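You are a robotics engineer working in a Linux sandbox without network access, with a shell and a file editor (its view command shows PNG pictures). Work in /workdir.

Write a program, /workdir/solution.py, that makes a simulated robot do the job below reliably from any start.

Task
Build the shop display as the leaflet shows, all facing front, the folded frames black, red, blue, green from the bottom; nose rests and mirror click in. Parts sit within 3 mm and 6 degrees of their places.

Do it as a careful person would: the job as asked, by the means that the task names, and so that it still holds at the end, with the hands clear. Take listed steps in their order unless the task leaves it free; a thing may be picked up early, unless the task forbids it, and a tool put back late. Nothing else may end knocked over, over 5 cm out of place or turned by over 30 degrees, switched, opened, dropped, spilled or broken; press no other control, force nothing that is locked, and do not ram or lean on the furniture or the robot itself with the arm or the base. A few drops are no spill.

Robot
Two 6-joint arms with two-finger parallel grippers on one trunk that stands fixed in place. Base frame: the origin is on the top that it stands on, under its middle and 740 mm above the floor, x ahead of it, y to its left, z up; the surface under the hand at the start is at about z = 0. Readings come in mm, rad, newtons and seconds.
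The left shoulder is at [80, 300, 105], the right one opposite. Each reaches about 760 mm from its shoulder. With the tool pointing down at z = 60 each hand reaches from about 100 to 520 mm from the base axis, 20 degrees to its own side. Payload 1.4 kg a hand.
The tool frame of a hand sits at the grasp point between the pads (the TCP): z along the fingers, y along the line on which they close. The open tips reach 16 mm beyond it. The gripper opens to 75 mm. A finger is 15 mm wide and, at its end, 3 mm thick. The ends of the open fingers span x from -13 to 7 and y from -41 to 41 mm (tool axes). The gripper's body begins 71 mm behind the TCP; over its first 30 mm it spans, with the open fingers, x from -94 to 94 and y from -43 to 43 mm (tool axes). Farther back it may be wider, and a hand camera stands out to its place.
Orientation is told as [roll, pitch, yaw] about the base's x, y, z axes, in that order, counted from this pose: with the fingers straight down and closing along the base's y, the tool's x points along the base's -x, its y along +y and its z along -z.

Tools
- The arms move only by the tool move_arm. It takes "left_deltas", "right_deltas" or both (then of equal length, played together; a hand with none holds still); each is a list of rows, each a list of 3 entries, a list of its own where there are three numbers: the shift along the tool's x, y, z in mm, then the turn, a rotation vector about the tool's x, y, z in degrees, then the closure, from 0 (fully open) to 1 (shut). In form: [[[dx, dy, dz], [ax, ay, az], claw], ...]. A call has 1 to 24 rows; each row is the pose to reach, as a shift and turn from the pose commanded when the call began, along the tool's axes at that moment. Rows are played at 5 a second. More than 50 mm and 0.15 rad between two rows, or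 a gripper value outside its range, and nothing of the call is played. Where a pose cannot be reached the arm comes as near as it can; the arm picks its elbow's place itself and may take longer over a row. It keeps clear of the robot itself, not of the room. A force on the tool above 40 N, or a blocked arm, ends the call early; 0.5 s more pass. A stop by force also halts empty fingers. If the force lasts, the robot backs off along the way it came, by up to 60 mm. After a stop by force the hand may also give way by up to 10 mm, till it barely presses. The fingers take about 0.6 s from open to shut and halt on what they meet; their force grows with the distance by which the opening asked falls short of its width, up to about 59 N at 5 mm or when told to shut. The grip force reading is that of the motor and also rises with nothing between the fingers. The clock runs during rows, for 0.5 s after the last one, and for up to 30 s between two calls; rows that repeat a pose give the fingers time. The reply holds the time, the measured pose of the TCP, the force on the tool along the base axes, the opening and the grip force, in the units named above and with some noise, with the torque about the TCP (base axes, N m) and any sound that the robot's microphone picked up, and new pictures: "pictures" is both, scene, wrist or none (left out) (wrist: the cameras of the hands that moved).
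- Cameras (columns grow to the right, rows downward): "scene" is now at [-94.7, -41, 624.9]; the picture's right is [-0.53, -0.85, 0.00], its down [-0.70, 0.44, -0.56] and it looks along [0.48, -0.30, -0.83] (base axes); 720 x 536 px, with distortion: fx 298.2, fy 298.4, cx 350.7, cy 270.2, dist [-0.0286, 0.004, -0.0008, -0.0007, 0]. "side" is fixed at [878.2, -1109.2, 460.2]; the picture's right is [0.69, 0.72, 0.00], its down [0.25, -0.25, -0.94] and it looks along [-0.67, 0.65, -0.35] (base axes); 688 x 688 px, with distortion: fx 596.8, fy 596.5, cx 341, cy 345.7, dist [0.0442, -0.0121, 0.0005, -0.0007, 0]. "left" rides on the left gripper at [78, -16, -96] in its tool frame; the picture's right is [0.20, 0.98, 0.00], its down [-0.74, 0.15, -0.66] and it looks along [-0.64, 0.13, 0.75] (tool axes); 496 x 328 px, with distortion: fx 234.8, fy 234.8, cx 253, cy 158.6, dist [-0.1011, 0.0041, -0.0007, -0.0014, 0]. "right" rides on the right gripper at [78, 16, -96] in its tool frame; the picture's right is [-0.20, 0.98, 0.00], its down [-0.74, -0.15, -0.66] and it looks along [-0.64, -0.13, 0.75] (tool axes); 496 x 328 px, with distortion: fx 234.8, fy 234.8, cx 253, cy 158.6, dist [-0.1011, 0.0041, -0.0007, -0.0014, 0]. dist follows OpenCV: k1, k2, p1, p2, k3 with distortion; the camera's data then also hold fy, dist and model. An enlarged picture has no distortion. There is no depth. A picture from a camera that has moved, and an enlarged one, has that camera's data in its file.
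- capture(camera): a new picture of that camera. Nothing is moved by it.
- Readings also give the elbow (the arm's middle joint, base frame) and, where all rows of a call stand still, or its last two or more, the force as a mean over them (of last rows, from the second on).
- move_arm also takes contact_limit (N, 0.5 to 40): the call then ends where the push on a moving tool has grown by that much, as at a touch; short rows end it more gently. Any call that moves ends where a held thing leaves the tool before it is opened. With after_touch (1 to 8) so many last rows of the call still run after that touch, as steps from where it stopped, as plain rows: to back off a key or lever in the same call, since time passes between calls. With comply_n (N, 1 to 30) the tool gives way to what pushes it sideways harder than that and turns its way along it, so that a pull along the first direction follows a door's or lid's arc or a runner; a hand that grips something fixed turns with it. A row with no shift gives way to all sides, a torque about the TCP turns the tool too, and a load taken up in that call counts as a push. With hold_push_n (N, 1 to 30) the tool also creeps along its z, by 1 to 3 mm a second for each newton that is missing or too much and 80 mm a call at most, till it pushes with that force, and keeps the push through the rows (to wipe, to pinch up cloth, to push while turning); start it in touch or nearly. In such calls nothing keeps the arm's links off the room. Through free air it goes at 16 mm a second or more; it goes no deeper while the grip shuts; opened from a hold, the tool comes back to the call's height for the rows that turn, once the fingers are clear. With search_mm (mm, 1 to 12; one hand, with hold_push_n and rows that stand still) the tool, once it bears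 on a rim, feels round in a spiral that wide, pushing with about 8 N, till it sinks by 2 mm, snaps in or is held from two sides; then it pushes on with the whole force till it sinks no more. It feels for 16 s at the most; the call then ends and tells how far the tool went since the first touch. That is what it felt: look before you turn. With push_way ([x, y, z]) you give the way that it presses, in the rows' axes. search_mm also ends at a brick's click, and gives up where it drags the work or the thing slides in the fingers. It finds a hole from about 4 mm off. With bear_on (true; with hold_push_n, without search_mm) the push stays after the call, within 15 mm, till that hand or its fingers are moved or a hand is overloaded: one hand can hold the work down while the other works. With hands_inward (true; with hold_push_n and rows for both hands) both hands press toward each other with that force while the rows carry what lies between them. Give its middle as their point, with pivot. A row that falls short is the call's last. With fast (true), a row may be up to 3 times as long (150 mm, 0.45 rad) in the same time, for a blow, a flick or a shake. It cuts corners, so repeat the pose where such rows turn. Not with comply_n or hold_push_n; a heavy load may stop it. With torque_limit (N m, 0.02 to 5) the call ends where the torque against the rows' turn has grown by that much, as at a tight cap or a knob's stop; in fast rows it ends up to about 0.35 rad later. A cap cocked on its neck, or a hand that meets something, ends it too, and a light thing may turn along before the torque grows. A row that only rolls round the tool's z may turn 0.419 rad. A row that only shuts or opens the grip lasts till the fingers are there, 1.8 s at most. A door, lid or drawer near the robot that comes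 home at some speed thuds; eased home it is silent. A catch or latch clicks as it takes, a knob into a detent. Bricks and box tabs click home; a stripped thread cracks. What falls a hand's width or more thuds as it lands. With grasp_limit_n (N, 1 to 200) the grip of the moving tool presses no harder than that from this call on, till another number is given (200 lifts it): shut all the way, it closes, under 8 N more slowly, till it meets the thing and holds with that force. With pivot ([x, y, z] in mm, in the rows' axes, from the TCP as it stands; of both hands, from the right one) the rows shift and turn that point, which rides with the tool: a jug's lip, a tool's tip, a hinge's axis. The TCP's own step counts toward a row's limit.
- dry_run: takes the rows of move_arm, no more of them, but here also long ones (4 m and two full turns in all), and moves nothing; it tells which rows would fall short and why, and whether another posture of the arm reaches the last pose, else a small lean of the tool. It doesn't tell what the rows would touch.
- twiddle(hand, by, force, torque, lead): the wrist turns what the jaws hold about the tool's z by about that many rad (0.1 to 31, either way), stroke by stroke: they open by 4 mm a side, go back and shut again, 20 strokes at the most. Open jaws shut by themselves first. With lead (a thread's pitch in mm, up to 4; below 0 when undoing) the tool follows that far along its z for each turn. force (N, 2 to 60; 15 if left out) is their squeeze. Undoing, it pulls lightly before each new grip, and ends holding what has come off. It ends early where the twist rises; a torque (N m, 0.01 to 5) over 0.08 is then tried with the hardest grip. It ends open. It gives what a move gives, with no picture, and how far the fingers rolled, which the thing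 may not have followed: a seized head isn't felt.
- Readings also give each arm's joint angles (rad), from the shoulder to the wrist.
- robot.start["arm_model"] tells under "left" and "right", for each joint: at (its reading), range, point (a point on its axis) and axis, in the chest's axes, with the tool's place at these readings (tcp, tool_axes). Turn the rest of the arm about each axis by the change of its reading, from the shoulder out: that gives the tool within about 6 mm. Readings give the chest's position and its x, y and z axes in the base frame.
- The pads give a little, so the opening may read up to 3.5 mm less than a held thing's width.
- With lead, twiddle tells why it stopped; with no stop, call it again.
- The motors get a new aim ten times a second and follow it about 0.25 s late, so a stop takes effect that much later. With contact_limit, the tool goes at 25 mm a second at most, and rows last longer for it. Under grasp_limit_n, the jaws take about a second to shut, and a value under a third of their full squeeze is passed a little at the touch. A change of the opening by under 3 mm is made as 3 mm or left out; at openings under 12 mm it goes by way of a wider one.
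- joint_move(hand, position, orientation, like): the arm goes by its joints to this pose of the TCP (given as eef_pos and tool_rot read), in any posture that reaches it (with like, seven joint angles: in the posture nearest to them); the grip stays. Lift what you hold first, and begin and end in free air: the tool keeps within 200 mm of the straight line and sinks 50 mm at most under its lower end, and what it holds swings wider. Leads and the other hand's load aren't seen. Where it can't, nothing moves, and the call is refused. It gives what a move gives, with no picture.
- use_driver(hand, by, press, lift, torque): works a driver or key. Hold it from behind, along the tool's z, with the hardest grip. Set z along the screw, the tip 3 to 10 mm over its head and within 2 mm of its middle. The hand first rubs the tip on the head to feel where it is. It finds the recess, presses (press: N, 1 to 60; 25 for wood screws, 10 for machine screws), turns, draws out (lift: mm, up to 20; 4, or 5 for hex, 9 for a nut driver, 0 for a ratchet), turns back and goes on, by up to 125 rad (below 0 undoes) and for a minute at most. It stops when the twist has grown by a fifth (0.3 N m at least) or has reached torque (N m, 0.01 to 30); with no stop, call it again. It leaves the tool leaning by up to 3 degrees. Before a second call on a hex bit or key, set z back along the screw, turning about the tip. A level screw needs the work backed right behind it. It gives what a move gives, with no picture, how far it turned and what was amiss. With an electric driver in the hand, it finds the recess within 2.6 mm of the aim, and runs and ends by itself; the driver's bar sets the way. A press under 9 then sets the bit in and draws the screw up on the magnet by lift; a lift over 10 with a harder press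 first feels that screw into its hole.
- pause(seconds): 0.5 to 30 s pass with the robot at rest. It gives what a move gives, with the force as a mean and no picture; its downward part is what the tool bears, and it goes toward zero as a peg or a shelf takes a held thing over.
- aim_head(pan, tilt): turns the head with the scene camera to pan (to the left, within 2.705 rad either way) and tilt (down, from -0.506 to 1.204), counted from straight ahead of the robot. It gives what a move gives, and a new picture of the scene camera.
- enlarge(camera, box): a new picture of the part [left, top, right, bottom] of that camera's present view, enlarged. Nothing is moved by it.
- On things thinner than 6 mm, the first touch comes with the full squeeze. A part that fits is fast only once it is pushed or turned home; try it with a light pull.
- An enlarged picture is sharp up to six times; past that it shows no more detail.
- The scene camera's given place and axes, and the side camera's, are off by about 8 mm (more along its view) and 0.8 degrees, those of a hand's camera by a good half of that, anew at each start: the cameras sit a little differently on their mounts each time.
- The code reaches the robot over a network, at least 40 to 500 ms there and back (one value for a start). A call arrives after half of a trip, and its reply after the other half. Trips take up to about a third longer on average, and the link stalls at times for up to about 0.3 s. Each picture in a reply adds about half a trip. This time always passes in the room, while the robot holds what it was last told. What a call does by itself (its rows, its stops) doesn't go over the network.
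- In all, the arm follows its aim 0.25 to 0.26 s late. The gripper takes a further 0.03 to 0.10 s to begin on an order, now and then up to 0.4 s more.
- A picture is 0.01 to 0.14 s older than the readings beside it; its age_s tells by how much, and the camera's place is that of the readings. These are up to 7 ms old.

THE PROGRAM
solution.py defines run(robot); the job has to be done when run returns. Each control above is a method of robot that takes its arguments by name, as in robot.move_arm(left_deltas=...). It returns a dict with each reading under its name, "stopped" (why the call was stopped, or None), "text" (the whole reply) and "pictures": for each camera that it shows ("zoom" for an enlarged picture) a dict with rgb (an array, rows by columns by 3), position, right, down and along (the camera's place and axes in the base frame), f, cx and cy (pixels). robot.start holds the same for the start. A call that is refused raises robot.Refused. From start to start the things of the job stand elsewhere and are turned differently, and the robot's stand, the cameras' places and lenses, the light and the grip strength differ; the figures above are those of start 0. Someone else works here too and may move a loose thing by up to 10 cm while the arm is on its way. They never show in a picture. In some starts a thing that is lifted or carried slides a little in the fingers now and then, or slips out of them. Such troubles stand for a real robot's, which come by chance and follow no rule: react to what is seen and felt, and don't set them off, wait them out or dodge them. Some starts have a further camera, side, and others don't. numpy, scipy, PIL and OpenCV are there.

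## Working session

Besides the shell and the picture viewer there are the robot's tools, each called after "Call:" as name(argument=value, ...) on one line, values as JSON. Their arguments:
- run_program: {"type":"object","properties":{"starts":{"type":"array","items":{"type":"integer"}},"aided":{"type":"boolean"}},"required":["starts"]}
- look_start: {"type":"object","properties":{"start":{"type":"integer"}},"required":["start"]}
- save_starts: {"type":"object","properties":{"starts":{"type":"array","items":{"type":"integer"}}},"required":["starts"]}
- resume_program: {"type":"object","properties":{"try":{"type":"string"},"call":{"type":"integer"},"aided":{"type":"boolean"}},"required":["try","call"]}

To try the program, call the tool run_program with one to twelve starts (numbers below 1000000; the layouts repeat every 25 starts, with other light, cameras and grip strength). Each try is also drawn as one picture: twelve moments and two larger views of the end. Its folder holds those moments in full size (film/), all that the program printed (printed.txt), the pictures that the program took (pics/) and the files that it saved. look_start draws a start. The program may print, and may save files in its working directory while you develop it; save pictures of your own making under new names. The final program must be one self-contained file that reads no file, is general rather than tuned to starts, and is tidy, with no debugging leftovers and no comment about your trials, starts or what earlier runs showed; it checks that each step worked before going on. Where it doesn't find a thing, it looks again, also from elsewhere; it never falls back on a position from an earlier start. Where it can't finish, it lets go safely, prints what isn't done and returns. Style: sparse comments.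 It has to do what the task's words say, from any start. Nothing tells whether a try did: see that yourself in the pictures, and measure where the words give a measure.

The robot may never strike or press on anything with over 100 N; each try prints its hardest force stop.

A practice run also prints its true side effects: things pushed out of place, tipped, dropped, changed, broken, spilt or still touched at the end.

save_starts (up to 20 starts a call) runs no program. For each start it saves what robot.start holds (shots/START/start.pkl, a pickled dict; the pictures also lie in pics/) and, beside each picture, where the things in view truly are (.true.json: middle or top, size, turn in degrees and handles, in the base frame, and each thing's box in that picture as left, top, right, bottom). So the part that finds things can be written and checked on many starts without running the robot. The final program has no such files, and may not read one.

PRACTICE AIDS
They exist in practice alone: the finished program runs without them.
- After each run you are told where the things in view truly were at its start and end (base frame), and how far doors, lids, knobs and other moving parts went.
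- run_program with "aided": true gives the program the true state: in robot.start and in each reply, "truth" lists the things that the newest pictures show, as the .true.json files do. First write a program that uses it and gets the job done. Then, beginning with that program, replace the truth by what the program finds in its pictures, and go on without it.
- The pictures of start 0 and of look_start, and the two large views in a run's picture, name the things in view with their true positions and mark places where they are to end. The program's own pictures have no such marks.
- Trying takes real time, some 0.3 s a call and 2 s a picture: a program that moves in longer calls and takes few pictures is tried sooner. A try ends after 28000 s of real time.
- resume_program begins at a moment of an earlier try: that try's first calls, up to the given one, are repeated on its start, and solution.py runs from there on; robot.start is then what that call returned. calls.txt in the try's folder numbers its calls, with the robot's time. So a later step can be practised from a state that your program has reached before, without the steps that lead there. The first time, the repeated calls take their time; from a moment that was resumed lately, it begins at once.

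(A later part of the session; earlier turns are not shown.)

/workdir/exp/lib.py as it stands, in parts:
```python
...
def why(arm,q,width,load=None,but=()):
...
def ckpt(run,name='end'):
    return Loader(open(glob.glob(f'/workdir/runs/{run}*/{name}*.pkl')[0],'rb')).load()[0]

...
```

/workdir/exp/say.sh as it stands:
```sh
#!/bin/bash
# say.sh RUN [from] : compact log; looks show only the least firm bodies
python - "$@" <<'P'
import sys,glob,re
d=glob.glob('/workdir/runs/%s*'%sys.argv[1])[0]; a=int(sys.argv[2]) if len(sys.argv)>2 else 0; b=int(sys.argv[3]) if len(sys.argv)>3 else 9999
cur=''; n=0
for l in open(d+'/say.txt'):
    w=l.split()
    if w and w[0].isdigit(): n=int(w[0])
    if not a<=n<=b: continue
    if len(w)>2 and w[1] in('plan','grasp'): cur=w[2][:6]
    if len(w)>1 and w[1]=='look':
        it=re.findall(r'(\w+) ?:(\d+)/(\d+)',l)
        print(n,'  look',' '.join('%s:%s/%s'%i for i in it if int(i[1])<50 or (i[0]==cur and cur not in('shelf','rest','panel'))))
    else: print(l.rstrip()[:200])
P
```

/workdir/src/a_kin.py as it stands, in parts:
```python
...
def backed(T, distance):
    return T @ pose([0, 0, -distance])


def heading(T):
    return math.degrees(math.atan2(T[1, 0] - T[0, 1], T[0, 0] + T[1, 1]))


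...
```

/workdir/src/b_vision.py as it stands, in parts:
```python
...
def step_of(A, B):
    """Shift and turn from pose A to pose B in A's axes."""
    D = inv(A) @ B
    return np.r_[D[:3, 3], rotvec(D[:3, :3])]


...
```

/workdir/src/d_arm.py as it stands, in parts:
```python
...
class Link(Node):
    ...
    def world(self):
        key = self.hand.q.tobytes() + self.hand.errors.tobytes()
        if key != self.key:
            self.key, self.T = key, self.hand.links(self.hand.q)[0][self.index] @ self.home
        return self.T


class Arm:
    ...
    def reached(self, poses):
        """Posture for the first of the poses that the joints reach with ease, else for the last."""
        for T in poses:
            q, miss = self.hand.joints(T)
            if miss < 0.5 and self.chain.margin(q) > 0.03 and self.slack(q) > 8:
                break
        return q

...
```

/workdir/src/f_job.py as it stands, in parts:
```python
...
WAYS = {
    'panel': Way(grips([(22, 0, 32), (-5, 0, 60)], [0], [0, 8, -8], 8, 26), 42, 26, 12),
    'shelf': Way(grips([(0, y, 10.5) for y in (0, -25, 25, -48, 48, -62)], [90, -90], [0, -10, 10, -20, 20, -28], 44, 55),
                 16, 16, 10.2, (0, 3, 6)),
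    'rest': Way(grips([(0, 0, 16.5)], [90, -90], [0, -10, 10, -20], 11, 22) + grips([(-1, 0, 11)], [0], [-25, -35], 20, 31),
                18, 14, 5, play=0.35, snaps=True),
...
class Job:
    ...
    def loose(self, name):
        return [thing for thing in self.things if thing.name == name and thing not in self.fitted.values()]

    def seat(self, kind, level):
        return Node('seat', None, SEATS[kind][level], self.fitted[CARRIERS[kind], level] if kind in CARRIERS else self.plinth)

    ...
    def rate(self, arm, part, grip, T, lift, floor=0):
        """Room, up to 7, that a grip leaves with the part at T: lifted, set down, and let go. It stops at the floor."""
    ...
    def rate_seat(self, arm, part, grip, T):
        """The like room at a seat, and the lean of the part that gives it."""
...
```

Call:
run_program(starts=[12,13,14,15,16,17,18,19,20,21,22,23], aided=false)

```text
start 12: the program ran to its end; ended at 2107 s after 948 calls; force stops 0; side effects: none; picture: runs/038_start12/film.png
truly, at the start (base frame, mm): display plinth middle [299.0, -319.0, 10.0], turned 84.0 degrees; stepped side panel middle [283.0, -558.0, 91.0], turned 90.0 degrees; stepped side panel middle [283.0, -502.0, 91.0], turned 90.0 degrees; display shelf middle [422.0, -54.0, 6.0], turned 98.0 degrees; new square frame middle [238.0, -714.0, 21.0], turned 97.0 degrees; display shelf middle [346.0, -54.0, 6.0], turned 92.0 degrees; new oval frame middle [436.0, -663.0, 20.0], turned 96.0 degrees; display shelf middle [277.0, -71.0, 6.0], turned 87.0 degrees; new round frame middle [190.0, -705.0, 23.0], turned 81.0 degrees; display shelf middle [191.0, -72.0, 6.0], turned 93.0 degrees; new square frame middle [296.0, -732.0, 21.0], turned 104.0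 degrees; header board middle [115.0, -65.0, 38.0], turned 90.0 degrees; name plate middle [115.0, -685.0, 21.0], turned 90.0 degrees; nose rest middle [205.0, 95.0, 20.0], turned 90.0 degrees; nose rest middle [270.0, 95.0, 20.0], turned 90.0 degrees; nose rest middle [335.0, 95.0, 20.0], turned 90.0 degrees
truly, at the end (base frame, mm): display plinth middle [313.0, -338.0, 10.0], turned 92.0 degrees; stepped side panel middle [304.0, -437.0, 95.0], turned 92.0 degrees; stepped side panel middle [299.0, -271.0, 95.0], turned 92.0 degrees; display shelf middle [406.0, -350.0, 42.0], turned 92.0 degrees; new square frame middle [414.0, -350.0, 63.0], turned 92.0 degrees; display shelf middle [348.0, -353.0, 72.0], turned 92.0 degrees; new oval frame middle [356.0, -353.0, 92.0], turned 92.0 degrees; display shelf middle [290.0, -354.0, 102.0], turned 92.0 degrees; new round frame middle [298.0, -354.0, 125.0], turned 92.0 degrees; display shelf middle [233.0, -356.0, 132.0], turned 92.0 degrees; new square frame middle [240.0, -356.0, 153.0], turned 91.0 degrees; header board middle [186.0, -357.0, 194.0], turned 92.0 degrees; name plate middle [445.0, -350.0, 25.0], turned 92.0 degrees; nose rest middle [302.0, -354.0, 108.0], turned 91.0 degrees; nose rest middle [360.0, -352.0, 78.0], turned 91.0 degrees; nose rest middle [245.0, -355.0, 138.0], turned 91.0 degrees
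the display is built

start 13: the program ran to its end; ended at 1781 s after 908 calls; force stops 0; side effects: none; picture: runs/038_start13/film.png
truly, at the start (base frame, mm): display plinth middle [301.0, -347.0, 10.0], turned 90.0 degrees; stepped side panel middle [283.0, -558.0, 91.0], turned 90.0 degrees; stepped side panel middle [283.0, -502.0, 91.0], turned 90.0 degrees; display shelf middle [433.0, -45.0, 6.0], turned 92.0 degrees; new square frame middle [303.0, -684.0, 21.0], turned 81.0 degrees; display shelf middle [342.0, -78.0, 6.0], turned 100.0 degrees; new oval frame middle [426.0, -723.0, 20.0], turned 99.0 degrees; display shelf middle [262.0, -60.0, 6.0], turned 90.0 degrees; new round frame middle [205.0, -706.0, 23.0], turned 76.0 degrees; display shelf middle [172.0, -79.0, 6.0], turned 93.0 degrees; new square frame middle [360.0, -672.0, 21.0], turned 80.0 degrees; header board middle [115.0, -65.0, 38.0], turned 90.0 degrees; name plate middle [115.0, -685.0, 21.0], turned 90.0 degrees; nose rest middle [205.0, 95.0, 20.0], turned 90.0 degrees; nose rest middle [270.0, 95.0, 20.0], turned 90.0 degrees; nose rest middle [335.0, 95.0, 20.0], turned 90.0 degrees
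truly, at the end (base frame, mm): display plinth middle [301.0, -347.0, 10.0], turned 90.0 degrees; stepped side panel middle [289.0, -445.0, 95.0], turned 90.0 degrees; stepped side panel middle [290.0, -279.0, 95.0], turned 90.0 degrees; display shelf middle [394.0, -362.0, 42.0], turned 90.0 degrees; new square frame middle [403.0, -362.0, 63.0], turned 90.0 degrees; display shelf middle [337.0, -362.0, 72.0], turned 90.0 degrees; new oval frame middle [344.0, -362.0, 92.0], turned 89.0 degrees; display shelf middle [220.0, -361.0, 132.0], turned 90.0 degrees; new round frame middle [286.0, -362.0, 125.0], turned 90.0 degrees; display shelf middle [279.0, -361.0, 102.0], turned 90.0 degrees; new square frame middle [228.0, -362.0, 153.0], turned 90.0 degrees; header board middle [173.0, -361.0, 194.0], turned 90.0 degrees; name plate middle [433.0, -362.0, 25.0], turned 90.0 degrees; nose rest middle [349.0, -362.0, 78.0], turned 89.0 degrees; nose rest middle [406.0, -362.0, 48.0], turned 89.0 degrees; nose rest middle [232.0, -361.0, 138.0], turned 89.0 degrees
the display is built

start 14: the program ran to its end; ended at 1692 s after 928 calls; force stops 0; side effects: none; picture: runs/038_start14/film.png
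truly, at the start (base frame, mm): display plinth middle [301.0, -311.0, 10.0], turned 85.0 degrees; stepped side panel middle [283.0, -558.0, 91.0], turned 90.0 degrees; stepped side panel middle [283.0, -502.0, 91.0], turned 90.0 degrees; display shelf middle [401.0, -57.0, 6.0], turned 91.0 degrees; new square frame middle [266.0, -690.0, 21.0], turned 90.0 degrees; display shelf middle [338.0, -46.0, 6.0], turned 90.0 degrees; new oval frame middle [445.0, -658.0, 20.0], turned 92.0 degrees; display shelf middle [265.0, -56.0, 6.0], turned 90.0 degrees; new round frame middle [159.0, -711.0, 23.0], turned 84.0 degrees; display shelf middle [177.0, -54.0, 6.0], turned 89.0 degrees; new square frame middle [330.0, -663.0, 21.0], turned 98.0 degrees; header board middle [115.0, -65.0, 38.0], turned 90.0 degrees; name plate middle [115.0, -685.0, 21.0], turned 90.0 degrees; nose rest middle [205.0, 95.0, 20.0], turned 90.0 degrees; nose rest middle [270.0, 95.0, 20.0], turned 90.0 degrees; nose rest middle [335.0, 95.0, 20.0], turned 90.0 degrees
truly, at the end (base frame, mm): display plinth middle [309.0, -339.0, 10.0], turned 92.0 degrees; stepped side panel middle [301.0, -438.0, 95.0], turned 92.0 degrees; stepped side panel middle [294.0, -272.0, 95.0], turned 92.0 degrees; display shelf middle [403.0, -351.0, 42.0], turned 92.0 degrees; new square frame middle [411.0, -351.0, 63.0], turned 92.0 degrees; display shelf middle [345.0, -353.0, 72.0], turned 92.0 degrees; new oval frame middle [353.0, -353.0, 92.0], turned 92.0 degrees; display shelf middle [287.0, -355.0, 102.0], turned 92.0 degrees; new round frame middle [294.0, -355.0, 125.0], turned 92.0 degrees; display shelf middle [229.0, -357.0, 132.0], turned 92.0 degrees; new square frame middle [236.0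, -357.0, 153.0], turned 92.0 degrees; header board middle [181.0, -358.0, 194.0], turned 92.0 degrees; name plate middle [441.0, -349.0, 25.0], turned 92.0 degrees; nose rest middle [357.0, -352.0, 78.0], turned 92.0 degrees; nose rest middle [415.0, -350.0, 48.0], turned 92.0 degrees; nose rest middle [241.0, -357.0, 138.0], turned 92.0 degrees
the display is built

start 15: the program ran to its end; ended at 1693 s after 933 calls; force stops 0; side effects: none; picture: runs/038_start15/film.png
truly, at the start (base frame, mm): display plinth middle [310.0, -307.0, 10.0], turned 86.0 degrees; stepped side panel middle [283.0, -558.0, 91.0], turned 90.0 degrees; stepped side panel middle [283.0, -502.0, 91.0], turned 90.0 degrees; display shelf middle [433.0, -42.0, 6.0], turned 86.0 degrees; new square frame middle [250.0, -698.0, 21.0], turned 94.0 degrees; display shelf middle [339.0, -65.0, 6.0], turned 88.0 degrees; new oval frame middle [387.0, -740.0, 20.0], turned 118.0 degrees; display shelf middle [262.0, -43.0, 6.0], turned 94.0 degrees; new round frame middle [179.0, -723.0, 23.0], turned 84.0 degrees; display shelf middle [177.0, -63.0, 6.0], turned 85.0 degrees; new square frame middle [298.0, -681.0, 21.0], turned 95.0 degrees; header board middle [115.0, -65.0, 38.0], turned 90.0 degrees; name plate middle [115.0, -685.0, 21.0], turned 90.0 degrees; nose rest middle [205.0, 95.0, 20.0], turned 90.0 degrees; nose rest middle [270.0, 95.0, 20.0], turned 90.0 degrees; nose rest middle [335.0, 95.0, 20.0], turned 90.0 degrees
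truly, at the end (base frame, mm): display plinth middle [308.0, -341.0, 10.0], turned 90.0 degrees; stepped side panel middle [296.0, -273.0, 95.0], turned 90.0 degrees; stepped side panel middle [296.0, -439.0, 95.0], turned 90.0 degrees; display shelf middle [401.0, -356.0, 42.0], turned 90.0 degrees; new square frame middle [410.0, -356.0, 63.0], turned 90.0 degrees; display shelf middle [343.0, -356.0, 72.0], turned 90.0 degrees; new oval frame middle [351.0, -356.0, 92.0], turned 90.0 degrees; display shelf middle [285.0, -356.0, 102.0], turned 90.0 degrees; new round frame middle [293.0, -355.0, 125.0], turned 90.0 degrees; display shelf middle [227.0, -356.0, 132.0], turned 90.0 degrees; new square frame middle [235.0, -357.0, 153.0], turned 90.0 degrees; header board middle [180.0, -356.0, 194.0], turned 90.0 degrees; name plate middle [440.0, -356.0, 25.0], turned 90.0 degrees; nose rest middle [355.0, -356.0, 78.0], turned 90.0 degrees; nose rest middle [413.0, -356.0, 48.0], turned 90.0 degrees; nose rest middle [239.0, -356.0, 138.0], turned 90.0 degrees
trouble: the shelf is not where it was seen
the display is built

start 16: the program ran to its end; ended at 1893 s after 1016 calls; force stops 0; side effects: none; picture: runs/038_start16/film.png
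truly, at the start (base frame, mm): display plinth middle [281.0, -314.0, 10.0], turned 94.0 degrees; stepped side panel middle [283.0, -558.0, 91.0], turned 90.0 degrees; stepped side panel middle [283.0, -502.0, 91.0], turned 90.0 degrees; display shelf middle [415.0, -51.0, 6.0], turned 79.0 degrees; new square frame middle [285.0, -696.0, 21.0], turned 92.0 degrees; display shelf middle [331.0, -59.0, 6.0], turned 92.0 degrees; new oval frame middle [429.0, -727.0, 20.0], turned 87.0 degrees; display shelf middle [262.0, -60.0, 6.0], turned 90.0 degrees; new round frame middle [203.0, -699.0, 23.0], turned 64.0 degrees; display shelf middle [177.0, -67.0, 6.0], turned 86.0 degrees; new square frame middle [367.0, -703.0, 21.0], turned 98.0 degrees; header board middle [115.0, -65.0, 38.0], turned 90.0 degrees; name plate middle [115.0, -685.0, 21.0], turned 90.0 degrees; nose rest middle [205.0, 95.0, 20.0], turned 90.0 degrees; nose rest middle [270.0, 95.0, 20.0], turned 90.0 degrees; nose rest middle [335.0, 95.0, 20.0], turned 90.0 degrees
truly, at the end (base frame, mm): display plinth middle [298.0, -340.0, 10.0], turned 91.0 degrees; stepped side panel middle [285.0, -273.0, 95.0], turned 91.0 degrees; stepped side panel middle [288.0, -439.0, 95.0], turned 91.0 degrees; display shelf middle [392.0, -354.0, 42.0], turned 91.0 degrees; new square frame middle [400.0, -353.0, 63.0], turned 91.0 degrees; display shelf middle [334.0, -355.0, 72.0], turned 91.0 degrees; new oval frame middle [341.0, -355.0, 92.0], turned 91.0 degrees; display shelf middle [276.0, -356.0, 102.0], turned 91.0 degrees; new round frame middle [283.0, -356.0, 125.0], turned 91.0 degrees; display shelf middle [218.0, -357.0, 132.0], turned 91.0 degrees; new square frame middle [225.0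, -356.0, 153.0], turned 91.0 degrees; header board middle [171.0, -357.0, 194.0], turned 91.0 degrees; name plate middle [431.0, -353.0, 25.0], turned 91.0 degrees; nose rest middle [346.0, -355.0, 78.0], turned 91.0 degrees; nose rest middle [404.0, -354.0, 48.0], turned 91.0 degrees; nose rest middle [230.0, -357.0, 138.0], turned 91.0 degrees
trouble: the red is not where it was put
the display is built

start 17: the program ran to its end; ended at 2434 s after 1280 calls; force stops 0; side effects: none; picture: runs/038_start17/film.png
truly, at the start (base frame, mm): display plinth middle [300.0, -317.0, 10.0], turned 86.0 degrees; stepped side panel middle [283.0, -558.0, 91.0], turned 90.0 degrees; stepped side panel middle [283.0, -502.0, 91.0], turned 90.0 degrees; display shelf middle [403.0, -70.0, 6.0], turned 87.0 degrees; new square frame middle [165.0, -681.0, 21.0], turned 99.0 degrees; display shelf middle [331.0, -41.0, 6.0], turned 90.0 degrees; new oval frame middle [421.0, -666.0, 20.0], turned 98.0 degrees; display shelf middle [260.0, -41.0, 6.0], turned 92.0 degrees; new round frame middle [230.0, -687.0, 23.0], turned 102.0 degrees; display shelf middle [190.0, -59.0, 6.0], turned 94.0 degrees; new square frame middle [333.0, -674.0, 21.0], turned 63.0 degrees; header board middle [115.0, -65.0, 38.0], turned 90.0 degrees; name plate middle [115.0, -685.0, 21.0], turned 90.0 degrees; nose rest middle [205.0, 95.0, 20.0], turned 90.0 degrees; nose rest middle [270.0, 95.0, 20.0], turned 90.0 degrees; nose rest middle [335.0, 95.0, 20.0], turned 90.0 degrees
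truly, at the end (base frame, mm): display plinth middle [300.0, -340.0, 10.0], turned 91.0 degrees; stepped side panel middle [286.0, -273.0, 95.0], turned 91.0 degrees; stepped side panel middle [289.0, -439.0, 95.0], turned 91.0 degrees; display shelf middle [392.0, -354.0, 42.0], turned 91.0 degrees; new square frame middle [400.0, -354.0, 63.0], turned 91.0 degrees; display shelf middle [334.0, -355.0, 72.0], turned 91.0 degrees; new oval frame middle [342.0, -355.0, 92.0], turned 91.0 degrees; display shelf middle [277.0, -356.0, 102.0], turned 91.0 degrees; new round frame middle [284.0, -355.0, 125.0], turned 91.0 degrees; display shelf middle [218.0, -357.0, 132.0], turned 91.0 degrees; new square frame middle [226.0, -357.0, 153.0], turned 91.0 degrees; header board middle [172.0, -357.0, 194.0], turned 91.0 degrees; name plate middle [432.0, -353.0, 25.0], turned 91.0 degrees; nose rest middle [346.0, -355.0, 78.0], turned 91.0 degrees; nose rest middle [404.0, -354.0, 48.0], turned 91.0 degrees; nose rest middle [289.0, -356.0, 108.0], turned 91.0 degrees
trouble: the red does not go in
the display is built

start 18: the program ran to its end; ended at 2447 s after 1276 calls; force stops 4, the hardest at 44 N; side effects: none; picture: runs/038_start18/film.png
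truly, at the start (base frame, mm): display plinth middle [287.0, -326.0, 10.0], turned 91.0 degrees; stepped side panel middle [283.0, -558.0, 91.0], turned 90.0 degrees; stepped side panel middle [283.0, -502.0, 91.0], turned 90.0 degrees; display shelf middle [431.0, -71.0, 6.0], turned 86.0 degrees; new square frame middle [302.0, -704.0, 21.0], turned 97.0 degrees; display shelf middle [340.0, -46.0, 6.0], turned 96.0 degrees; new oval frame middle [429.0, -716.0, 20.0], turned 92.0 degrees; display shelf middle [251.0, -67.0, 6.0], turned 91.0 degrees; new round frame middle [198.0, -729.0, 23.0], turned 77.0 degrees; display shelf middle [180.0, -78.0, 6.0], turned 95.0 degrees; new square frame middle [377.0, -713.0, 21.0], turned 99.0 degrees; header board middle [115.0, -65.0, 38.0], turned 90.0 degrees; name plate middle [115.0, -685.0, 21.0], turned 90.0 degrees; nose rest middle [205.0, 95.0, 20.0], turned 90.0 degrees; nose rest middle [270.0, 95.0, 20.0], turned 90.0 degrees; nose rest middle [335.0, 95.0, 20.0], turned 90.0 degrees
truly, at the end (base frame, mm): display plinth middle [291.0, -347.0, 10.0], turned 89.0 degrees; stepped side panel middle [280.0, -279.0, 95.0], turned 89.0 degrees; stepped side panel middle [277.0, -445.0, 95.0], turned 89.0 degrees; display shelf middle [384.0, -364.0, 42.0], turned 89.0 degrees; new square frame middle [391.0, -364.0, 63.0], turned 88.0 degrees; display shelf middle [325.0, -363.0, 72.0], turned 89.0 degrees; new oval frame middle [333.0, -363.0, 92.0], turned 89.0 degrees; display shelf middle [267.0, -361.0, 102.0], turned 89.0 degrees; new round frame middle [275.0, -362.0, 125.0], turned 89.0 degrees; display shelf middle [209.0, -360.0, 132.0], turned 89.0 degrees; new square frame middle [217.0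, -362.0, 153.0], turned 89.0 degrees; header board middle [164.0, -358.0, 194.0], turned 89.0 degrees; name plate middle [422.0, -365.0, 25.0], turned 89.0 degrees; nose rest middle [337.0, -363.0, 78.0], turned 88.0 degrees; nose rest middle [396.0, -364.0, 48.0], turned 88.0 degrees; nose rest middle [221.0, -361.0, 138.0], turned 89.0 degrees
trouble: the shelf is not where it was seen
the display is built

start 19: the program ran to its end; ended at 1908 s after 948 calls; force stops 0; side effects: none; picture: runs/038_start19/film.png
truly, at the start (base frame, mm): display plinth middle [312.0, -299.0, 10.0], turned 90.0 degrees; stepped side panel middle [283.0, -558.0, 91.0], turned 90.0 degrees; stepped side panel middle [283.0, -502.0, 91.0], turned 90.0 degrees; display shelf middle [413.0, -59.0, 6.0], turned 99.0 degrees; new square frame middle [261.0, -683.0, 21.0], turned 88.0 degrees; display shelf middle [336.0, -60.0, 6.0], turned 90.0 degrees; new oval frame middle [434.0, -716.0, 20.0], turned 81.0 degrees; display shelf middle [253.0, -57.0, 6.0], turned 89.0 degrees; new round frame middle [210.0, -723.0, 23.0], turned 108.0 degrees; display shelf middle [181.0, -61.0, 6.0], turned 89.0 degrees; new square frame middle [365.0, -671.0, 21.0], turned 90.0 degrees; header board middle [115.0, -65.0, 38.0], turned 90.0 degrees; name plate middle [115.0, -685.0, 21.0], turned 90.0 degrees; nose rest middle [205.0, 95.0, 20.0], turned 90.0 degrees; nose rest middle [270.0, 95.0, 20.0], turned 90.0 degrees; nose rest middle [335.0, 95.0, 20.0], turned 90.0 degrees
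truly, at the end (base frame, mm): display plinth middle [313.0, -340.0, 10.0], turned 92.0 degrees; stepped side panel middle [305.0, -439.0, 95.0], turned 92.0 degrees; stepped side panel middle [298.0, -273.0, 95.0], turned 92.0 degrees; display shelf middle [407.0, -352.0, 42.0], turned 92.0 degrees; new square frame middle [415.0, -350.0, 63.0], turned 93.0 degrees; display shelf middle [348.0, -354.0, 72.0], turned 93.0 degrees; new oval frame middle [356.0, -353.0, 92.0], turned 92.0 degrees; display shelf middle [291.0, -356.0, 102.0], turned 92.0 degrees; new round frame middle [299.0, -356.0, 125.0], turned 92.0 degrees; display shelf middle [232.0, -358.0, 132.0], turned 93.0 degrees; new square frame middle [240.0, -358.0, 153.0], turned 93.0 degrees; header board middle [185.0, -361.0, 194.0], turned 93.0 degrees; name plate middle [445.0, -350.0, 25.0], turned 92.0 degrees; nose rest middle [303.0, -356.0, 108.0], turned 92.0 degrees; nose rest middle [360.0, -353.0, 78.0], turned 92.0 degrees; nose rest middle [244.0, -358.0, 138.0], turned 92.0 degrees
the display is built

start 20: the program ran to its end; ended at 1830 s after 980 calls; force stops 0; side effects: none; picture: runs/038_start20/film.png
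truly, at the start (base frame, mm): display plinth middle [309.0, -319.0, 10.0], turned 94.0 degrees; stepped side panel middle [283.0, -558.0, 91.0], turned 90.0 degrees; stepped side panel middle [283.0, -502.0, 91.0], turned 90.0 degrees; display shelf middle [430.0, -57.0, 6.0], turned 91.0 degrees; new square frame middle [311.0, -671.0, 21.0], turned 85.0 degrees; display shelf middle [332.0, -60.0, 6.0], turned 87.0 degrees; new oval frame middle [404.0, -737.0, 20.0], turned 103.0 degrees; display shelf middle [258.0, -59.0, 6.0], turned 89.0 degrees; new round frame middle [235.0, -731.0, 23.0], turned 93.0 degrees; display shelf middle [191.0, -46.0, 6.0], turned 90.0 degrees; new square frame middle [355.0, -687.0, 21.0], turned 89.0 degrees; header board middle [115.0, -65.0, 38.0], turned 90.0 degrees; name plate middle [115.0, -685.0, 21.0], turned 90.0 degrees; nose rest middle [205.0, 95.0, 20.0], turned 90.0 degrees; nose rest middle [270.0, 95.0, 20.0], turned 90.0 degrees; nose rest middle [335.0, 95.0, 20.0], turned 90.0 degrees
truly, at the end (base frame, mm): display plinth middle [309.0, -319.0, 10.0], turned 94.0 degrees; stepped side panel middle [303.0, -418.0, 95.0], turned 94.0 degrees; stepped side panel middle [292.0, -252.0, 95.0], turned 94.0 degrees; display shelf middle [402.0, -328.0, 42.0], turned 94.0 degrees; new square frame middle [410.0, -327.0, 63.0], turned 94.0 degrees; display shelf middle [344.0, -332.0, 72.0], turned 94.0 degrees; new oval frame middle [353.0, -332.0, 92.0], turned 93.0 degrees; display shelf middle [287.0, -335.0, 102.0], turned 94.0 degrees; new round frame middle [294.0, -335.0, 125.0], turned 94.0 degrees; display shelf middle [229.0, -339.0, 132.0], turned 94.0 degrees; new square frame middle [236.0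, -339.0, 153.0], turned 93.0 degrees; header board middle [182.0, -342.0, 194.0], turned 94.0 degrees; name plate middle [442.0, -326.0, 25.0], turned 94.0 degrees; nose rest middle [356.0, -331.0, 78.0], turned 93.0 degrees; nose rest middle [414.0, -327.0, 48.0], turned 93.0 degrees; nose rest middle [241.0, -339.0, 138.0], turned 93.0 degrees
the display is built

start 21: the program ran to its end; ended at 596 s after 245 calls; force stops 0; side effects: none; picture: runs/038_start21/film.png
truly, at the start (base frame, mm): display plinth middle [301.0, -319.0, 10.0], turned 92.0 degrees; stepped side panel middle [283.0, -558.0, 91.0], turned 90.0 degrees; stepped side panel middle [283.0, -502.0, 91.0], turned 90.0 degrees; display shelf middle [419.0, -46.0, 6.0], turned 99.0 degrees; new square frame middle [296.0, -709.0, 21.0], turned 92.0 degrees; display shelf middle [334.0, -56.0, 6.0], turned 97.0 degrees; new oval frame middle [434.0, -725.0, 20.0], turned 101.0 degrees; display shelf middle [260.0, -68.0, 6.0], turned 88.0 degrees; new round frame middle [187.0, -699.0, 23.0], turned 117.0 degrees; display shelf middle [194.0, -63.0, 6.0], turned 92.0 degrees; new square frame middle [371.0, -719.0, 21.0], turned 104.0 degrees; header board middle [115.0, -65.0, 38.0], turned 90.0 degrees; name plate middle [115.0, -685.0, 21.0], turned 90.0 degrees; nose rest middle [205.0, 95.0, 20.0], turned 90.0 degrees; nose rest middle [270.0, 95.0, 20.0], turned 90.0 degrees; nose rest middle [335.0, 95.0, 20.0], turned 90.0 degrees
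truly, at the end (base frame, mm): display plinth middle [301.0, -319.0, 10.0], turned 92.0 degrees; stepped side panel middle [283.0, -558.0, 91.0], turned 90.0 degrees; stepped side panel middle [301.0, -244.0, 24.0], turned 71.0 degrees; display shelf middle [419.0, -46.0, 6.0], turned 99.0 degrees; new square frame middle [296.0, -709.0, 21.0], turned 92.0 degrees; display shelf middle [334.0, -56.0, 6.0], turned 97.0 degrees; new oval frame middle [434.0, -725.0, 20.0], turned 101.0 degrees; display shelf middle [260.0, -68.0, 6.0], turned 88.0 degrees; new round frame middle [187.0, -699.0, 23.0], turned 117.0 degrees; display shelf middle [194.0, -63.0, 6.0], turned 92.0 degrees; new square frame middle [371.0, -719.0, 21.0], turned 104.0 degrees; header board middle [115.0, -65.0, 38.0], turned 90.0 degrees; name plate middle [115.0, -685.0, 21.0], turned 90.0 degrees; nose rest middle [205.0, 95.0, 20.0], turned 90.0 degrees; nose rest middle [270.0, 95.0, 20.0], turned 90.0 degrees; nose rest middle [335.0, 95.0, 20.0], turned 90.0 degrees
trouble: the right arm was stopped: stopped in row 13 (right hand): the held thing left the tool; the commanded pose is now the measured one
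trouble: could not find: panel
trouble: could not find: panel
gave up
not done: panel 1, panel 2, shelf 1, shelf 2, shelf 3, shelf 4, rest 1, rest 2, rest 3, rest 4, plate 1, header 1, mirror 1, frame 1, frame 2, frame 3, frame 4

start 22: the program ran to its end; ended at 562 s after 235 calls; force stops 0; side effects: none; picture: runs/038_start22/film.png
truly, at the start (base frame, mm): display plinth middle [282.0, -318.0, 10.0], turned 96.0 degrees; stepped side panel middle [283.0, -558.0, 91.0], turned 90.0 degrees; stepped side panel middle [283.0, -502.0, 91.0], turned 90.0 degrees; display shelf middle [437.0, -63.0, 6.0], turned 90.0 degrees; new square frame middle [291.0, -684.0, 21.0], turned 97.0 degrees; display shelf middle [332.0, -65.0, 6.0], turned 93.0 degrees; new oval frame middle [412.0, -663.0, 20.0], turned 97.0 degrees; display shelf middle [262.0, -50.0, 6.0], turned 93.0 degrees; new round frame middle [228.0, -685.0, 23.0], turned 99.0 degrees; display shelf middle [182.0, -64.0, 6.0], turned 98.0 degrees; new square frame middle [357.0, -710.0, 21.0], turned 81.0 degrees; header board middle [115.0, -65.0, 38.0], turned 90.0 degrees; name plate middle [115.0, -685.0, 21.0], turned 90.0 degrees; nose rest middle [205.0, 95.0, 20.0], turned 90.0 degrees; nose rest middle [270.0, 95.0, 20.0], turned 90.0 degrees; nose rest middle [335.0, 95.0, 20.0], turned 90.0 degrees
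truly, at the end (base frame, mm): display plinth middle [282.0, -318.0, 10.0], turned 96.0 degrees; stepped side panel middle [264.0, -252.0, 95.0], turned 96.0 degrees; stepped side panel middle [280.0, -417.0, 95.0], turned 95.0 degrees; display shelf middle [169.0, -77.0, 6.0], turned 89.0 degrees; new square frame middle [291.0, -684.0, 21.0], turned 97.0 degrees; display shelf middle [376.0, -324.0, 42.0], turned 96.0 degrees; new oval frame middle [412.0, -663.0, 20.0], turned 97.0 degrees; display shelf middle [262.0, -50.0, 6.0], turned 93.0 degrees; new round frame middle [228.0, -685.0, 23.0], turned 99.0 degrees; display shelf middle [319.0, -330.0, 72.0], turned 95.0 degrees; new square frame middle [357.0, -710.0, 21.0], turned 81.0 degrees; header board middle [115.0, -65.0, 38.0], turned 90.0 degrees; name plate middle [115.0, -685.0, 21.0], turned 90.0 degrees; nose rest middle [205.0, 95.0, 20.0], turned 90.0 degrees; nose rest middle [270.0, 95.0, 20.0], turned 90.0 degrees; nose rest middle [335.0, 95.0, 20.0], turned 90.0 degrees
trouble: the shelf is not where it was seen
trouble: no room for the right arm where it is to go
trouble: no room for the right arm where it is to go
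trouble: no room for the right arm where it is to go
trouble: no room for the right arm where it is to go
trouble: no room for the right arm where it is to go
trouble: no room for the right arm where it is to go
gave up
not done: shelf 3, shelf 4, rest 1, rest 2, rest 3, rest 4, plate 1, header 1, mirror 1, frame 1, frame 2, frame 3, frame 4

start 23: the program ran to its end; ended at 2291 s after 1053 calls; force stops 0; side effects: none; picture: runs/038_start23/film.png
truly, at the start (base frame, mm): display plinth middle [279.0, -327.0, 10.0], turned 84.0 degrees; stepped side panel middle [283.0, -558.0, 91.0], turned 90.0 degrees; stepped side panel middle [283.0, -502.0, 91.0], turned 90.0 degrees; display shelf middle [429.0, -68.0, 6.0], turned 94.0 degrees; new square frame middle [285.0, -731.0, 21.0], turned 72.0 degrees; display shelf middle [330.0, -50.0, 6.0], turned 90.0 degrees; new oval frame middle [432.0, -710.0, 20.0], turned 77.0 degrees; display shelf middle [262.0, -51.0, 6.0], turned 90.0 degrees; new round frame middle [198.0, -676.0, 23.0], turned 99.0 degrees; display shelf middle [201.0, -44.0, 6.0], turned 91.0 degrees; new square frame middle [350.0, -679.0, 21.0], turned 79.0 degrees; header board middle [115.0, -65.0, 38.0], turned 90.0 degrees; name plate middle [115.0, -685.0, 21.0], turned 90.0 degrees; nose rest middle [205.0, 95.0, 20.0], turned 90.0 degrees; nose rest middle [270.0, 95.0, 20.0], turned 90.0 degrees; nose rest middle [335.0, 95.0, 20.0], turned 90.0 degrees
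truly, at the end (base frame, mm): display plinth middle [293.0, -347.0, 10.0], turned 90.0 degrees; stepped side panel middle [280.0, -279.0, 95.0], turned 90.0 degrees; stepped side panel middle [281.0, -445.0, 95.0], turned 90.0 degrees; display shelf middle [328.0, -363.0, 72.0], turned 90.0 degrees; new square frame middle [393.0, -362.0, 63.0], turned 90.0 degrees; display shelf middle [385.0, -363.0, 42.0], turned 90.0 degrees; new oval frame middle [336.0, -364.0, 92.0], turned 90.0 degrees; display shelf middle [270.0, -362.0, 102.0], turned 90.0 degrees; new round frame middle [278.0, -362.0, 125.0], turned 90.0 degrees; display shelf middle [212.0, -362.0, 132.0], turned 90.0 degrees; new square frame middle [220.0, -362.0, 153.0], turned 90.0 degrees; header board middle [164.0, -362.0, 194.0], turned 90.0 degrees; name plate middle [425.0, -361.0, 25.0], turned 90.0 degrees; nose rest middle [340.0, -363.0, 78.0], turned 90.0 degrees; nose rest middle [397.0, -362.0, 48.0], turned 90.0 degrees; nose rest middle [282.0, -362.0, 108.0], turned 90.0 degrees
trouble: the red is not where it was put
the display is built
```

```bash
cd /workdir; python exp/sum.py 038 | sed -e 's/{[0-9]* found 1 \(black\|red\|blue\|green\)[^}]*}//g' | cut -c1-260
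```

```text
## 038_start12
 [0 expectstri] [0 calibrate] [18 panel0]hs [60 panel1]hDDDDDDs [122 shelf0]hs [170 shelf1]hs [206 shelf2]hs [242 shelf3]hs [280 rest0]hpppS [331 rest1]hppS
[377 rest2]hpppppS [427 rest3]hppppS [474 expectblac] [474 plate0]       {524 found 2 green [ 286.05 -734.47 0. ] 14.03} hs
[568 stage0] [568 stage1] Rhs [610 stage2] [610 stage3] [610 header0]hhs [690 mirror0]hppppS [734 frame0]hs [782 frame1]hhs [834 frame2]hs [879 frame3]hs
[927 review]True 0.62 0.42True 0.38 0.40True 0.58 0.15True 0.84 0.34True 0.74 0.59
## 038_start13
 [0 expectstri] [0 calibrate] [18 panel0]hs [53 panel1]hs [95 shelf0]hs [135 shelf1]hs [171 shelf2]hs [209 shelf3]hs [245 rest0]hpppS [291 rest1]hpppS [335 rest2]hpppS
[380 rest3]hppppS [426 expectblac] [426 plate0]        hs
[509 stage0] [509 stage1] Rhs [546 stage2] [546 stage3] Rhs [585 header0]hhs [665 mirror0]hpppS [714 frame0]hs [758 frame1]hs [800 frame2]hs [846 frame3]hs
[887 review]True 0.44 0.48True 0.79 0.47True 0.60 0.33True 0.81 0.45True 0.89 0.56
## 038_start14
 [0 expectstri] [0 calibrate] [18 panel0]hs [55 panel1]hDDDDDDDs [122 shelf0]hs [161 shelf1]hs [198 shelf2]hs [232 shelf3]hs [274 rest0]hpppS [324 rest1]hppS
[368 rest2]hpppppS [421 rest3]hppS [471 expectblac] [471 plate0]        hs
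[557 stage0] [557 stage1] Rhs [600 stage2] [600 stage3] [600 header0]hhs [683 mirror0]hppppS [726 frame0]hs [771 frame1]hs [816 frame2]hs [860 frame3]hs
[907 review]True 0.65 0.35True 0.51 0.16True 0.90 0.21True 1.23 0.62True 1.07 0.38
## 038_start15
 [0 expectstri] [0 calibrate] [18 panel0]hs [65 panel1]hDDDDDDs [131 shelf0] !140 the shelf is not where it was seen!  {145 found 0 shelf [411.86 -94.79 0.44] -2.86} hs
[189 shelf1]hs [228 shelf2]hs [265 shelf3]hs [299 rest0]hpppS [340 rest1]hpppS [380 rest2]hppS [426 rest3]hpppS [482 expectblac] [482 plate0]        hs
[572 stage0] [572 stage1] [572 stage2] [572 stage3] [572 header0]hhhs [666 mirror0]hpppS [713 frame0]hhhs [776 frame1]hs [821 frame2]hs [865 frame3]hs [912 review]True 0.39 0.46True 1.15 0.24True 0.68 0.25True 0.97 0.65True 0.88 0.54
## 038_start16
 [0 expectstri] [0 calibrate] [18 panel0]hs [58 panel1]hhDDDDDs [124 shelf0]hs [164 shelf1]hs [203 shelf2]hs [239 shelf3]hs [276 rest0]hpppppS [322 rest1]hppppS
[370 rest2]hppS [419 rest3]hpppS [465 expectblac] [465 plate0]       {519 found 2 red [ 442.77 -725.87 -0.01] -1.93} hs
[567 stage0] [567 stage1] Rh !616 the red is not where it was put!    [639 stage2] [639 stage3] Rhs [680 header0]hhs
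[757 mirror0]hhpppS [810 frame0]hs [856 frame1]hs [904 frame2]hs [950 frame3]hs [995 review]True 0.48 0.45True 0.62 0.21True 0.80 0.25True 0.68 0.22True 1.21 0.54
## 038_start17
 [0 expectstri] [0 calibrate] [18 panel0]hs [58 panel1]hDDDDDs [114 shelf0]hs [161 shelf1]hs [201 shelf2]hs [240 shelf3]hs [281 rest0]hppS [328 rest1]hppppS
[370 rest2]hppS [421 rest3]hppppps {471 tamp} ppp [492 expectblac] [492 plate0]       {542 found 2 black [ 177.17 -679.67 -0. ] 9.88} hs
[589 stage0] [589 stage1] [589 stage2] [589 stage3] Rhs [628 header0]hhs [704 mirror0]hpppS [754 frame0]hs [798 frame1] held[6.2 -0.8 -0.1 | 0.1 -1.5 6.6]hhhhhhhh??h !1092 the red does not go in! ?hs[-12.1,6.7,0.6|0.3,-0.2,-5.3],1.00,hs
[1167 frame2]hs [1211 frame3]hs [1259 review]True 0.86 0.37True 0.28 0.17True 0.81 0.62True 0.95 0.55True 0.67 0.51
## 038_start18
 [0 expectstri] [0 calibrate] [18 panel0]hs [64 panel1]hDDDDDs [121 shelf0] !130 the shelf is not where it was seen!  {148 found 1 shelf [408.75 -90.34 0.81] -2.65} hs
[198 shelf1]hs [238 shelf2]hs [279 shelf3]hs [317 rest0]hpppS [365 rest1]hppS [410 rest2]hpppS [468 rest3]hpppps {522 tamp} ppppppppp {550 tamp} ppppppppp {580 tamp} pppp
[600 expectblac] [600 plate0]        hs
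[687 stage0] [687 stage1] Rhs [728 stage2] [728 stage3] Rhs [766 header0]hhhhhhs [999 mirror0]hppS [1050 frame0]hs [1101 frame1]hhs [1157 frame2]hhs [1208 frame3]hs
[1255 review]True 1.50 1.95True 0.37 0.37True 0.73 0.40True 0.66 0.64True 1.04 0.43
## 038_start19
 [0 expectstri] [0 calibrate] [18 panel0]hs [63 panel1]hDDDDDDs [124 shelf0]hs [165 shelf1]hs [199 shelf2]hs [234 shelf3]hs [271 rest0]hppS [329 rest1]hppS
[370 rest2]hpppppS [416 rest3]hpppS [458 expectblac] [458 plate0]        hs
[546 stage0] [546 stage1] Rhs [596 stage2] [596 stage3] [596 header0]hhhhhs [701 mirror0]hppppS [740 frame0]hs [792 frame1]hs [839 frame2]hs [884 frame3]hs
[927 review]True 0.90 0.39True 1.02 0.36True 0.78 0.40True 0.77 0.42True 1.07 0.90
## 038_start20
 [0 expectstri] [0 calibrate] [18 panel0]hs [64 panel1]hhhs [133 shelf0]hs [171 shelf1]hs [217 shelf2]hs [257 shelf3]hs [298 rest0]hppppS [346 rest1]hppppS
[392 rest2]hppppS [437 rest3]hppppps {496 tamp} pppp [519 expectblac] [519 plate0]     {574 found 2 blue [ 228.8 -734.32 -0.01] 2.50}  {575 found 2 green [ 348.78 -691.06 0. ] -1.45} hs
[624 stage0] [624 stage1] [624 stage2] [624 stage3] [624 header0] held[-0.9 -5.1 -5.0 | -2.7 -0.2 0.2]hhs [692 mirror0]hpppS [756 frame0]hs [810 frame1]hs
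[860 frame2]hs [904 frame3]hs [959 review]True 0.46 0.48True 0.33 0.32True 0.97 0.17True 0.58 0.30True 0.58 0.45
## 038_start21
 [0 expectstri] [0 calibrate] [18 panel0] !37 the right arm was stopped: stopped in row 13 (right hand): the held th!  !147 could not find: panel!  !243 could not find: panel!  {243 GAVE UP} 
## 038_start22
 [0 expectstri] [0 calibrate] [18 panel0]hs [55 panel1]hs [88 shelf0]hs [127 shelf1]hs [164 shelf2] Rhs !216 the shelf is not where it was seen!  {225 found 0 shelf [181.67 -74.63 0.61] -0.14}  !229 no room for the right arm where it is to go!  !230 no room fo
## 038_start23
 [0 expectstri] [0 calibrate] [18 panel0]hs [59 panel1]hDDDDDDs [123 shelf0]hs [163 shelf1]hs [210 shelf2]hs [259 shelf3]hs [295 rest0]hppS [343 rest1]hppppS
[396 rest2]hpppppS [454 rest3]hhpppS [517 expectblac] [517 plate0]        hs
[605 stage0] [605 stage1] Rh !655 the red is not where it was put!    [678 stage2] [678 stage3] Rhs [721 header0]hhs
[803 mirror0]hpppS [838 frame0]hs [884 frame1]hs [932 frame2]hs [973 frame3]hhs [1032 review]True 0.37 0.44True 0.80 0.30True 1.22 0.51True 0.50 0.48True 0.74 0.44
```

```bash
cd /workdir && exp/say.sh 038_start22 160 240; cd exp; cat > s22.py <<'P'
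from lib import *
job=ckpt('038_start22'); arm=job.right
for t in job.things: print(t.name,t.world()[:3,3],round(heading(t.world()),1))
part=min(job.loose('shelf'),key=lambda s:s.world()[0,3]); seat=job.seat('shelf',2)
for a in job.rig.arms:
  for g in WAYS['shelf'].grips:
    m=job.rate(a,part,g,part.world(),16)
    if m>0.5:
        qs=[a.reached([backed(part.world()@g.T,16+more) for more in (22,12,5)])]
        print(a.side,step_of(np.eye(4),g.T)[:3].round(),'tilt%.0f'%math.degrees(math.acos(-g.T[2,2])),'%.1f %.1f'%(m,job.rate_seat(a,part,g,seat.world())[0]),why(a,qs[0],55))
P
python s22.py
```

```text
164   look 
164 seated shelf [-0.3 -0.1 0.5 | 0.0 -0.1 -0.2] 1.00
164 == 6 install shelf 2
164 plan shelf 0.50 [449.46 -56.75  -0.06]
164 relay 5.22 [205. -55.   0.] 0.00
173   look 
178   look 
181 grasp shelf [-0.3 0.8 0.3 | -0.0 -0.4 -0.3]
182 closed 43.30
186   look 
186 held [-0.3 0.2 -0.1 | 0.1 -0.3 -0.4]
191   look 
193 hover 0 [0. 0.] [-0.8 -0.7 -1.2 | 0.4 -0.3 -0.1] [2.1  2.3  0.42]
195 dipped [-0.23  0.28 -0.12] [-2.1  2.5  1.5]
201   look 
201 seated shelf [-0.1 -0.2 0.3 | -0.2 0.1 -0.0] 1.00
209   look 
213   look shelf:0/335
216   look shelf:27/407
216 trouble the shelf is not where it was seen
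225 note found 0 shelf [181.67 -74.63   0.61] -0.14
229   look strip:44/43
229 plan shelf 3.62 [181.72 -74.54   0.23]
229 trouble no room for the right arm where it is to go
230 plan shelf 3.62 [181.72 -74.54   0.23]
230 trouble no room for the right arm where it is to go
231 plan shelf 3.62 [181.72 -74.54   0.23]
231 trouble no room for the right arm where it is to go
232 plan shelf 3.62 [181.72 -74.54   0.23]
232 trouble no room for the right arm where it is to go
233 plan shelf 3.62 [181.72 -74.54   0.23]
233 trouble no room for the right arm where it is to go
234 plan shelf 3.62 [181.72 -74.54   0.23]
234 trouble no room for the right arm where it is to go
234 note GAVE UP
strip [290.47  98.82   0.08] 1.0
mirror [150.4   96.48  13.49] 1.0
rest [215.51  97.66  13.48] 0.9
rest [280.54  98.66  13.42] 1.0
rest [345.5   99.78  13.39] 1.0
rest [410.46 100.87  13.35] 1.0
plinth [ 299.45 -314.83   19.64] 6.5
rack [ 306.04 -526.09    0.14] 1.1
panel [ 298.63 -413.69   19.45] 6.4
panel [ 280.03 -248.75   19.43] 6.6
header holder [127.84 -64.03  -0.06] 1.0
header [128.44 -63.94   3.14] 1.0
plate holder [ 138.98 -685.11   -0.01] 1.0
plate [ 138.97 -684.99    2.92] 1.0
shelf [ 336.37 -325.84   66.12] 6.3
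shelf [ 393.83 -318.73   35.93] 6.6
shelf [274.72 -46.48   0.09] 3.6
shelf [181.72 -74.54   0.23] -0.2
right [ 0. 25. 18.] tilt0 0.8 7.0 m0.40(J4) f1-header:13.4
right [ 0. 26. 18.] tilt10 1.7 7.0 m0.22(J4) f1-header:11.0 hand-mirror:14.3 wrist-mirror:17.6 f1-mirror:20.7
right [ 0. 48. 18.] tilt0 2.7 7.0 m0.38(J4) hand-mirror:9.9 f1-header:13.2 f1-mirror:18.4
right [ 0. 28. 18.] tilt20 1.3 3.7 m0.04(J4) hand-mirror:5.7 f1-header:6.9 f1-mirror:8.1 wrist-mirror:10.5
right [-0. 47. 18.] tilt10 1.8 7.0 m0.56(J4) f1-header:12.4
right [ 0. 49. 18.] tilt10 3.6 5.5 m0.18(J4) hand-mirror:-0.1 f1-mirror:1.1 f1-header:10.9 wrist-mirror:14.6
right [-0. 45. 18.] tilt20 0.8 7.0 m0.40(J3) f1-header:10.6 f1-header holder:20.0 f1-shelf:21.3 f2-shelf:21.3
left [-0. 26. 18.] tilt10 0.7 0.0 m0.55(J4) hand-mirror:2.5 f2-header:12.8
left [-0.  4. 18.] tilt28 0.6 0.0 m0.57(J3) hand-mirror:1.1 f2-header:9.1 f2-header holder:16.3 f1-shelf:18.3
```

```bash
cd /workdir && exp/say.sh 038_start17 798 1170 | awk '{ if ($2=="look") {printf "%s ", $0; next} else print "\n"$0}' | cut -c1-420 | head -90
```

```text
798   look  
798 seated black [-0.2 0.0 0.3 | 0.1 0.3 -0.0] 1.00

798 == 21 install frame 1

798 plan red 6.00 [ 433.14 -663.68   -0.07]
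804   look red:72/207 810   look red:72/205 
815 grasp red [0.0 1.0 -0.4 | 0.2 -0.2 -0.3]

816 closed 14.30
821   look red:26/145 825   look red:82/170 
825 held [6.2 -0.8 -0.1 | 0.1 -1.5 6.6]
832   look red:78/301 846   look red:68/280 858   look red:70/289 869   look red:51/313 
874 hover 0 [0. 0.] [1.3 -0.2 0.4 | -0.2 -0.2 0.6] [0.42 0.43 0.42]

875 dipped [4.03 1.86 0.41] [-1.5 -0.6 -0.5]
882   look red:48/299 886   look red:49/307 
892 hover 0 [0. 0.] [0.6 -0.2 -0.2 | -0.5 -0.4 0.3] [0.39 0.4  0.4 ]

893 dipped [4.54 1.52 0.88] [-1.7 -0.9  0.1]
898   look red:47/303 
898 hover 0 [0. 0.] [-0.7 -0.3 -1.2 | -0.6 -0.2 1.0] [0.26 0.29 0.3 ]

899 dipped [4.82 1.13 0.66] [-1.8 -0.9 -0.5]
905   look red:51/287 
908 hover 0 [0. 0.] [0.3 -0.1 0.2 | -0.4 -0.4 0.4] [0.32 0.35 0.35]

909 dipped [5.33 1.01 0.09] [-2.4 -0.3 -0.3]
915   look red:50/301 920   look red:55/294 
926 hover 0 [0. 0.] [-0.0 -0.2 0.6 | -0.3 -0.4 0.3] [0.35 0.37 0.37]

928 dipped [5.26 1.04 0.36] [-2.4 -1.1  0.3]
934   look red:41/277 938   look red:75/291 951   look red:76/297 
959 hover 0 [0. 0.] [0.0 0.0 -0.7 | -0.3 -0.7 0.7] [0.36 0.37 0.36]

961 dipped [6.74 0.8  3.48] [-2.9  0.6  4.8]
967   look red:60/295 975   look red:63/312 981   look red:63/323 
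990 hover 0 [0. 0.] [0.5 0.5 -1.0 | -0.6 0.4 0.7] [0.35 0.37 0.35]

991 dipped [6.65 2.18 2.59] [-2.   0.3  4.4]
999   look red:29/324 1003   look red:57/342 1016   look red:30/331 1020   look red:69/332 1028   look red:64/333 
1036 hover 0 [0. 0.] [0.6 -0.0 -0.4 | -0.2 0.1 -0.1] [0.39 0.4  0.38]

1037 dipped [9.96 2.25 1.51] [-1.4 -0.2  3.8]
1042   look red:44/356 1046   look red:63/343 1059   look rest:38/13 red:11/290 1063   look red:43/271 
1063 lost sight
1076   look red:35/279 1080   look red:40/263 
1080 lost sight

1089 hover 0 [0. 0.] [2.6 14.0 0.1 | -2.5 -1.4 1.0] [0.88 2.09 2.44]

1090 dipped [26.55  4.13  0.01] [ 0.9 -0.1 -0.8]

1092 trouble the red does not go in
1101   look red:5/139 1105   look red:13/108 
1105 lost sight

1106 hover 0 [0. 0.] [0.6 -0.5 -0.8 | 0.0 0.2 -0.1] [2.43 1.64 2.36]

1107 dipped [-2.11 -0.55 -1.  ] [-0.6 -0.6 -0.2]
1114   look shelf:41/10 red:14/282 1118   look red:75/339 
1118 seated red [-12.1 6.7 0.6 | 0.3 -0.2 -5.3] 1.00

1118 plan red 7.00 [208.31 -91.09   0.56]
1124   look red:69/471 1130   look red:80/525 
1133 grasp red [-0.3 0.5 -0.8 | 0.4 -0.2 0.5]

1134 closed 10.50
1139   look red:84/538 
1139 held [-0.6 0.7 -0.7 | -0.0 -0.5 0.8]
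1146   look red:86/542 1152   look red:89/564 
1159 hover 0 [0. 0.] [-0.3 -0.1 -0.1 | -0.1 0.0 -0.1] [0.31 0.33 0.31]

1160 dipped [ 0.13 -0.16  1.08] [-0.5  0.9 -0.5]
1167   look red:82/577 
1167 seated red [0.3 0.3 0.4 | 0.0 0.3 0.4] 1.00

1167 == 22 install frame 2

1167 plan blue 7.00 [ 243.16 -684.85    0.22]
```

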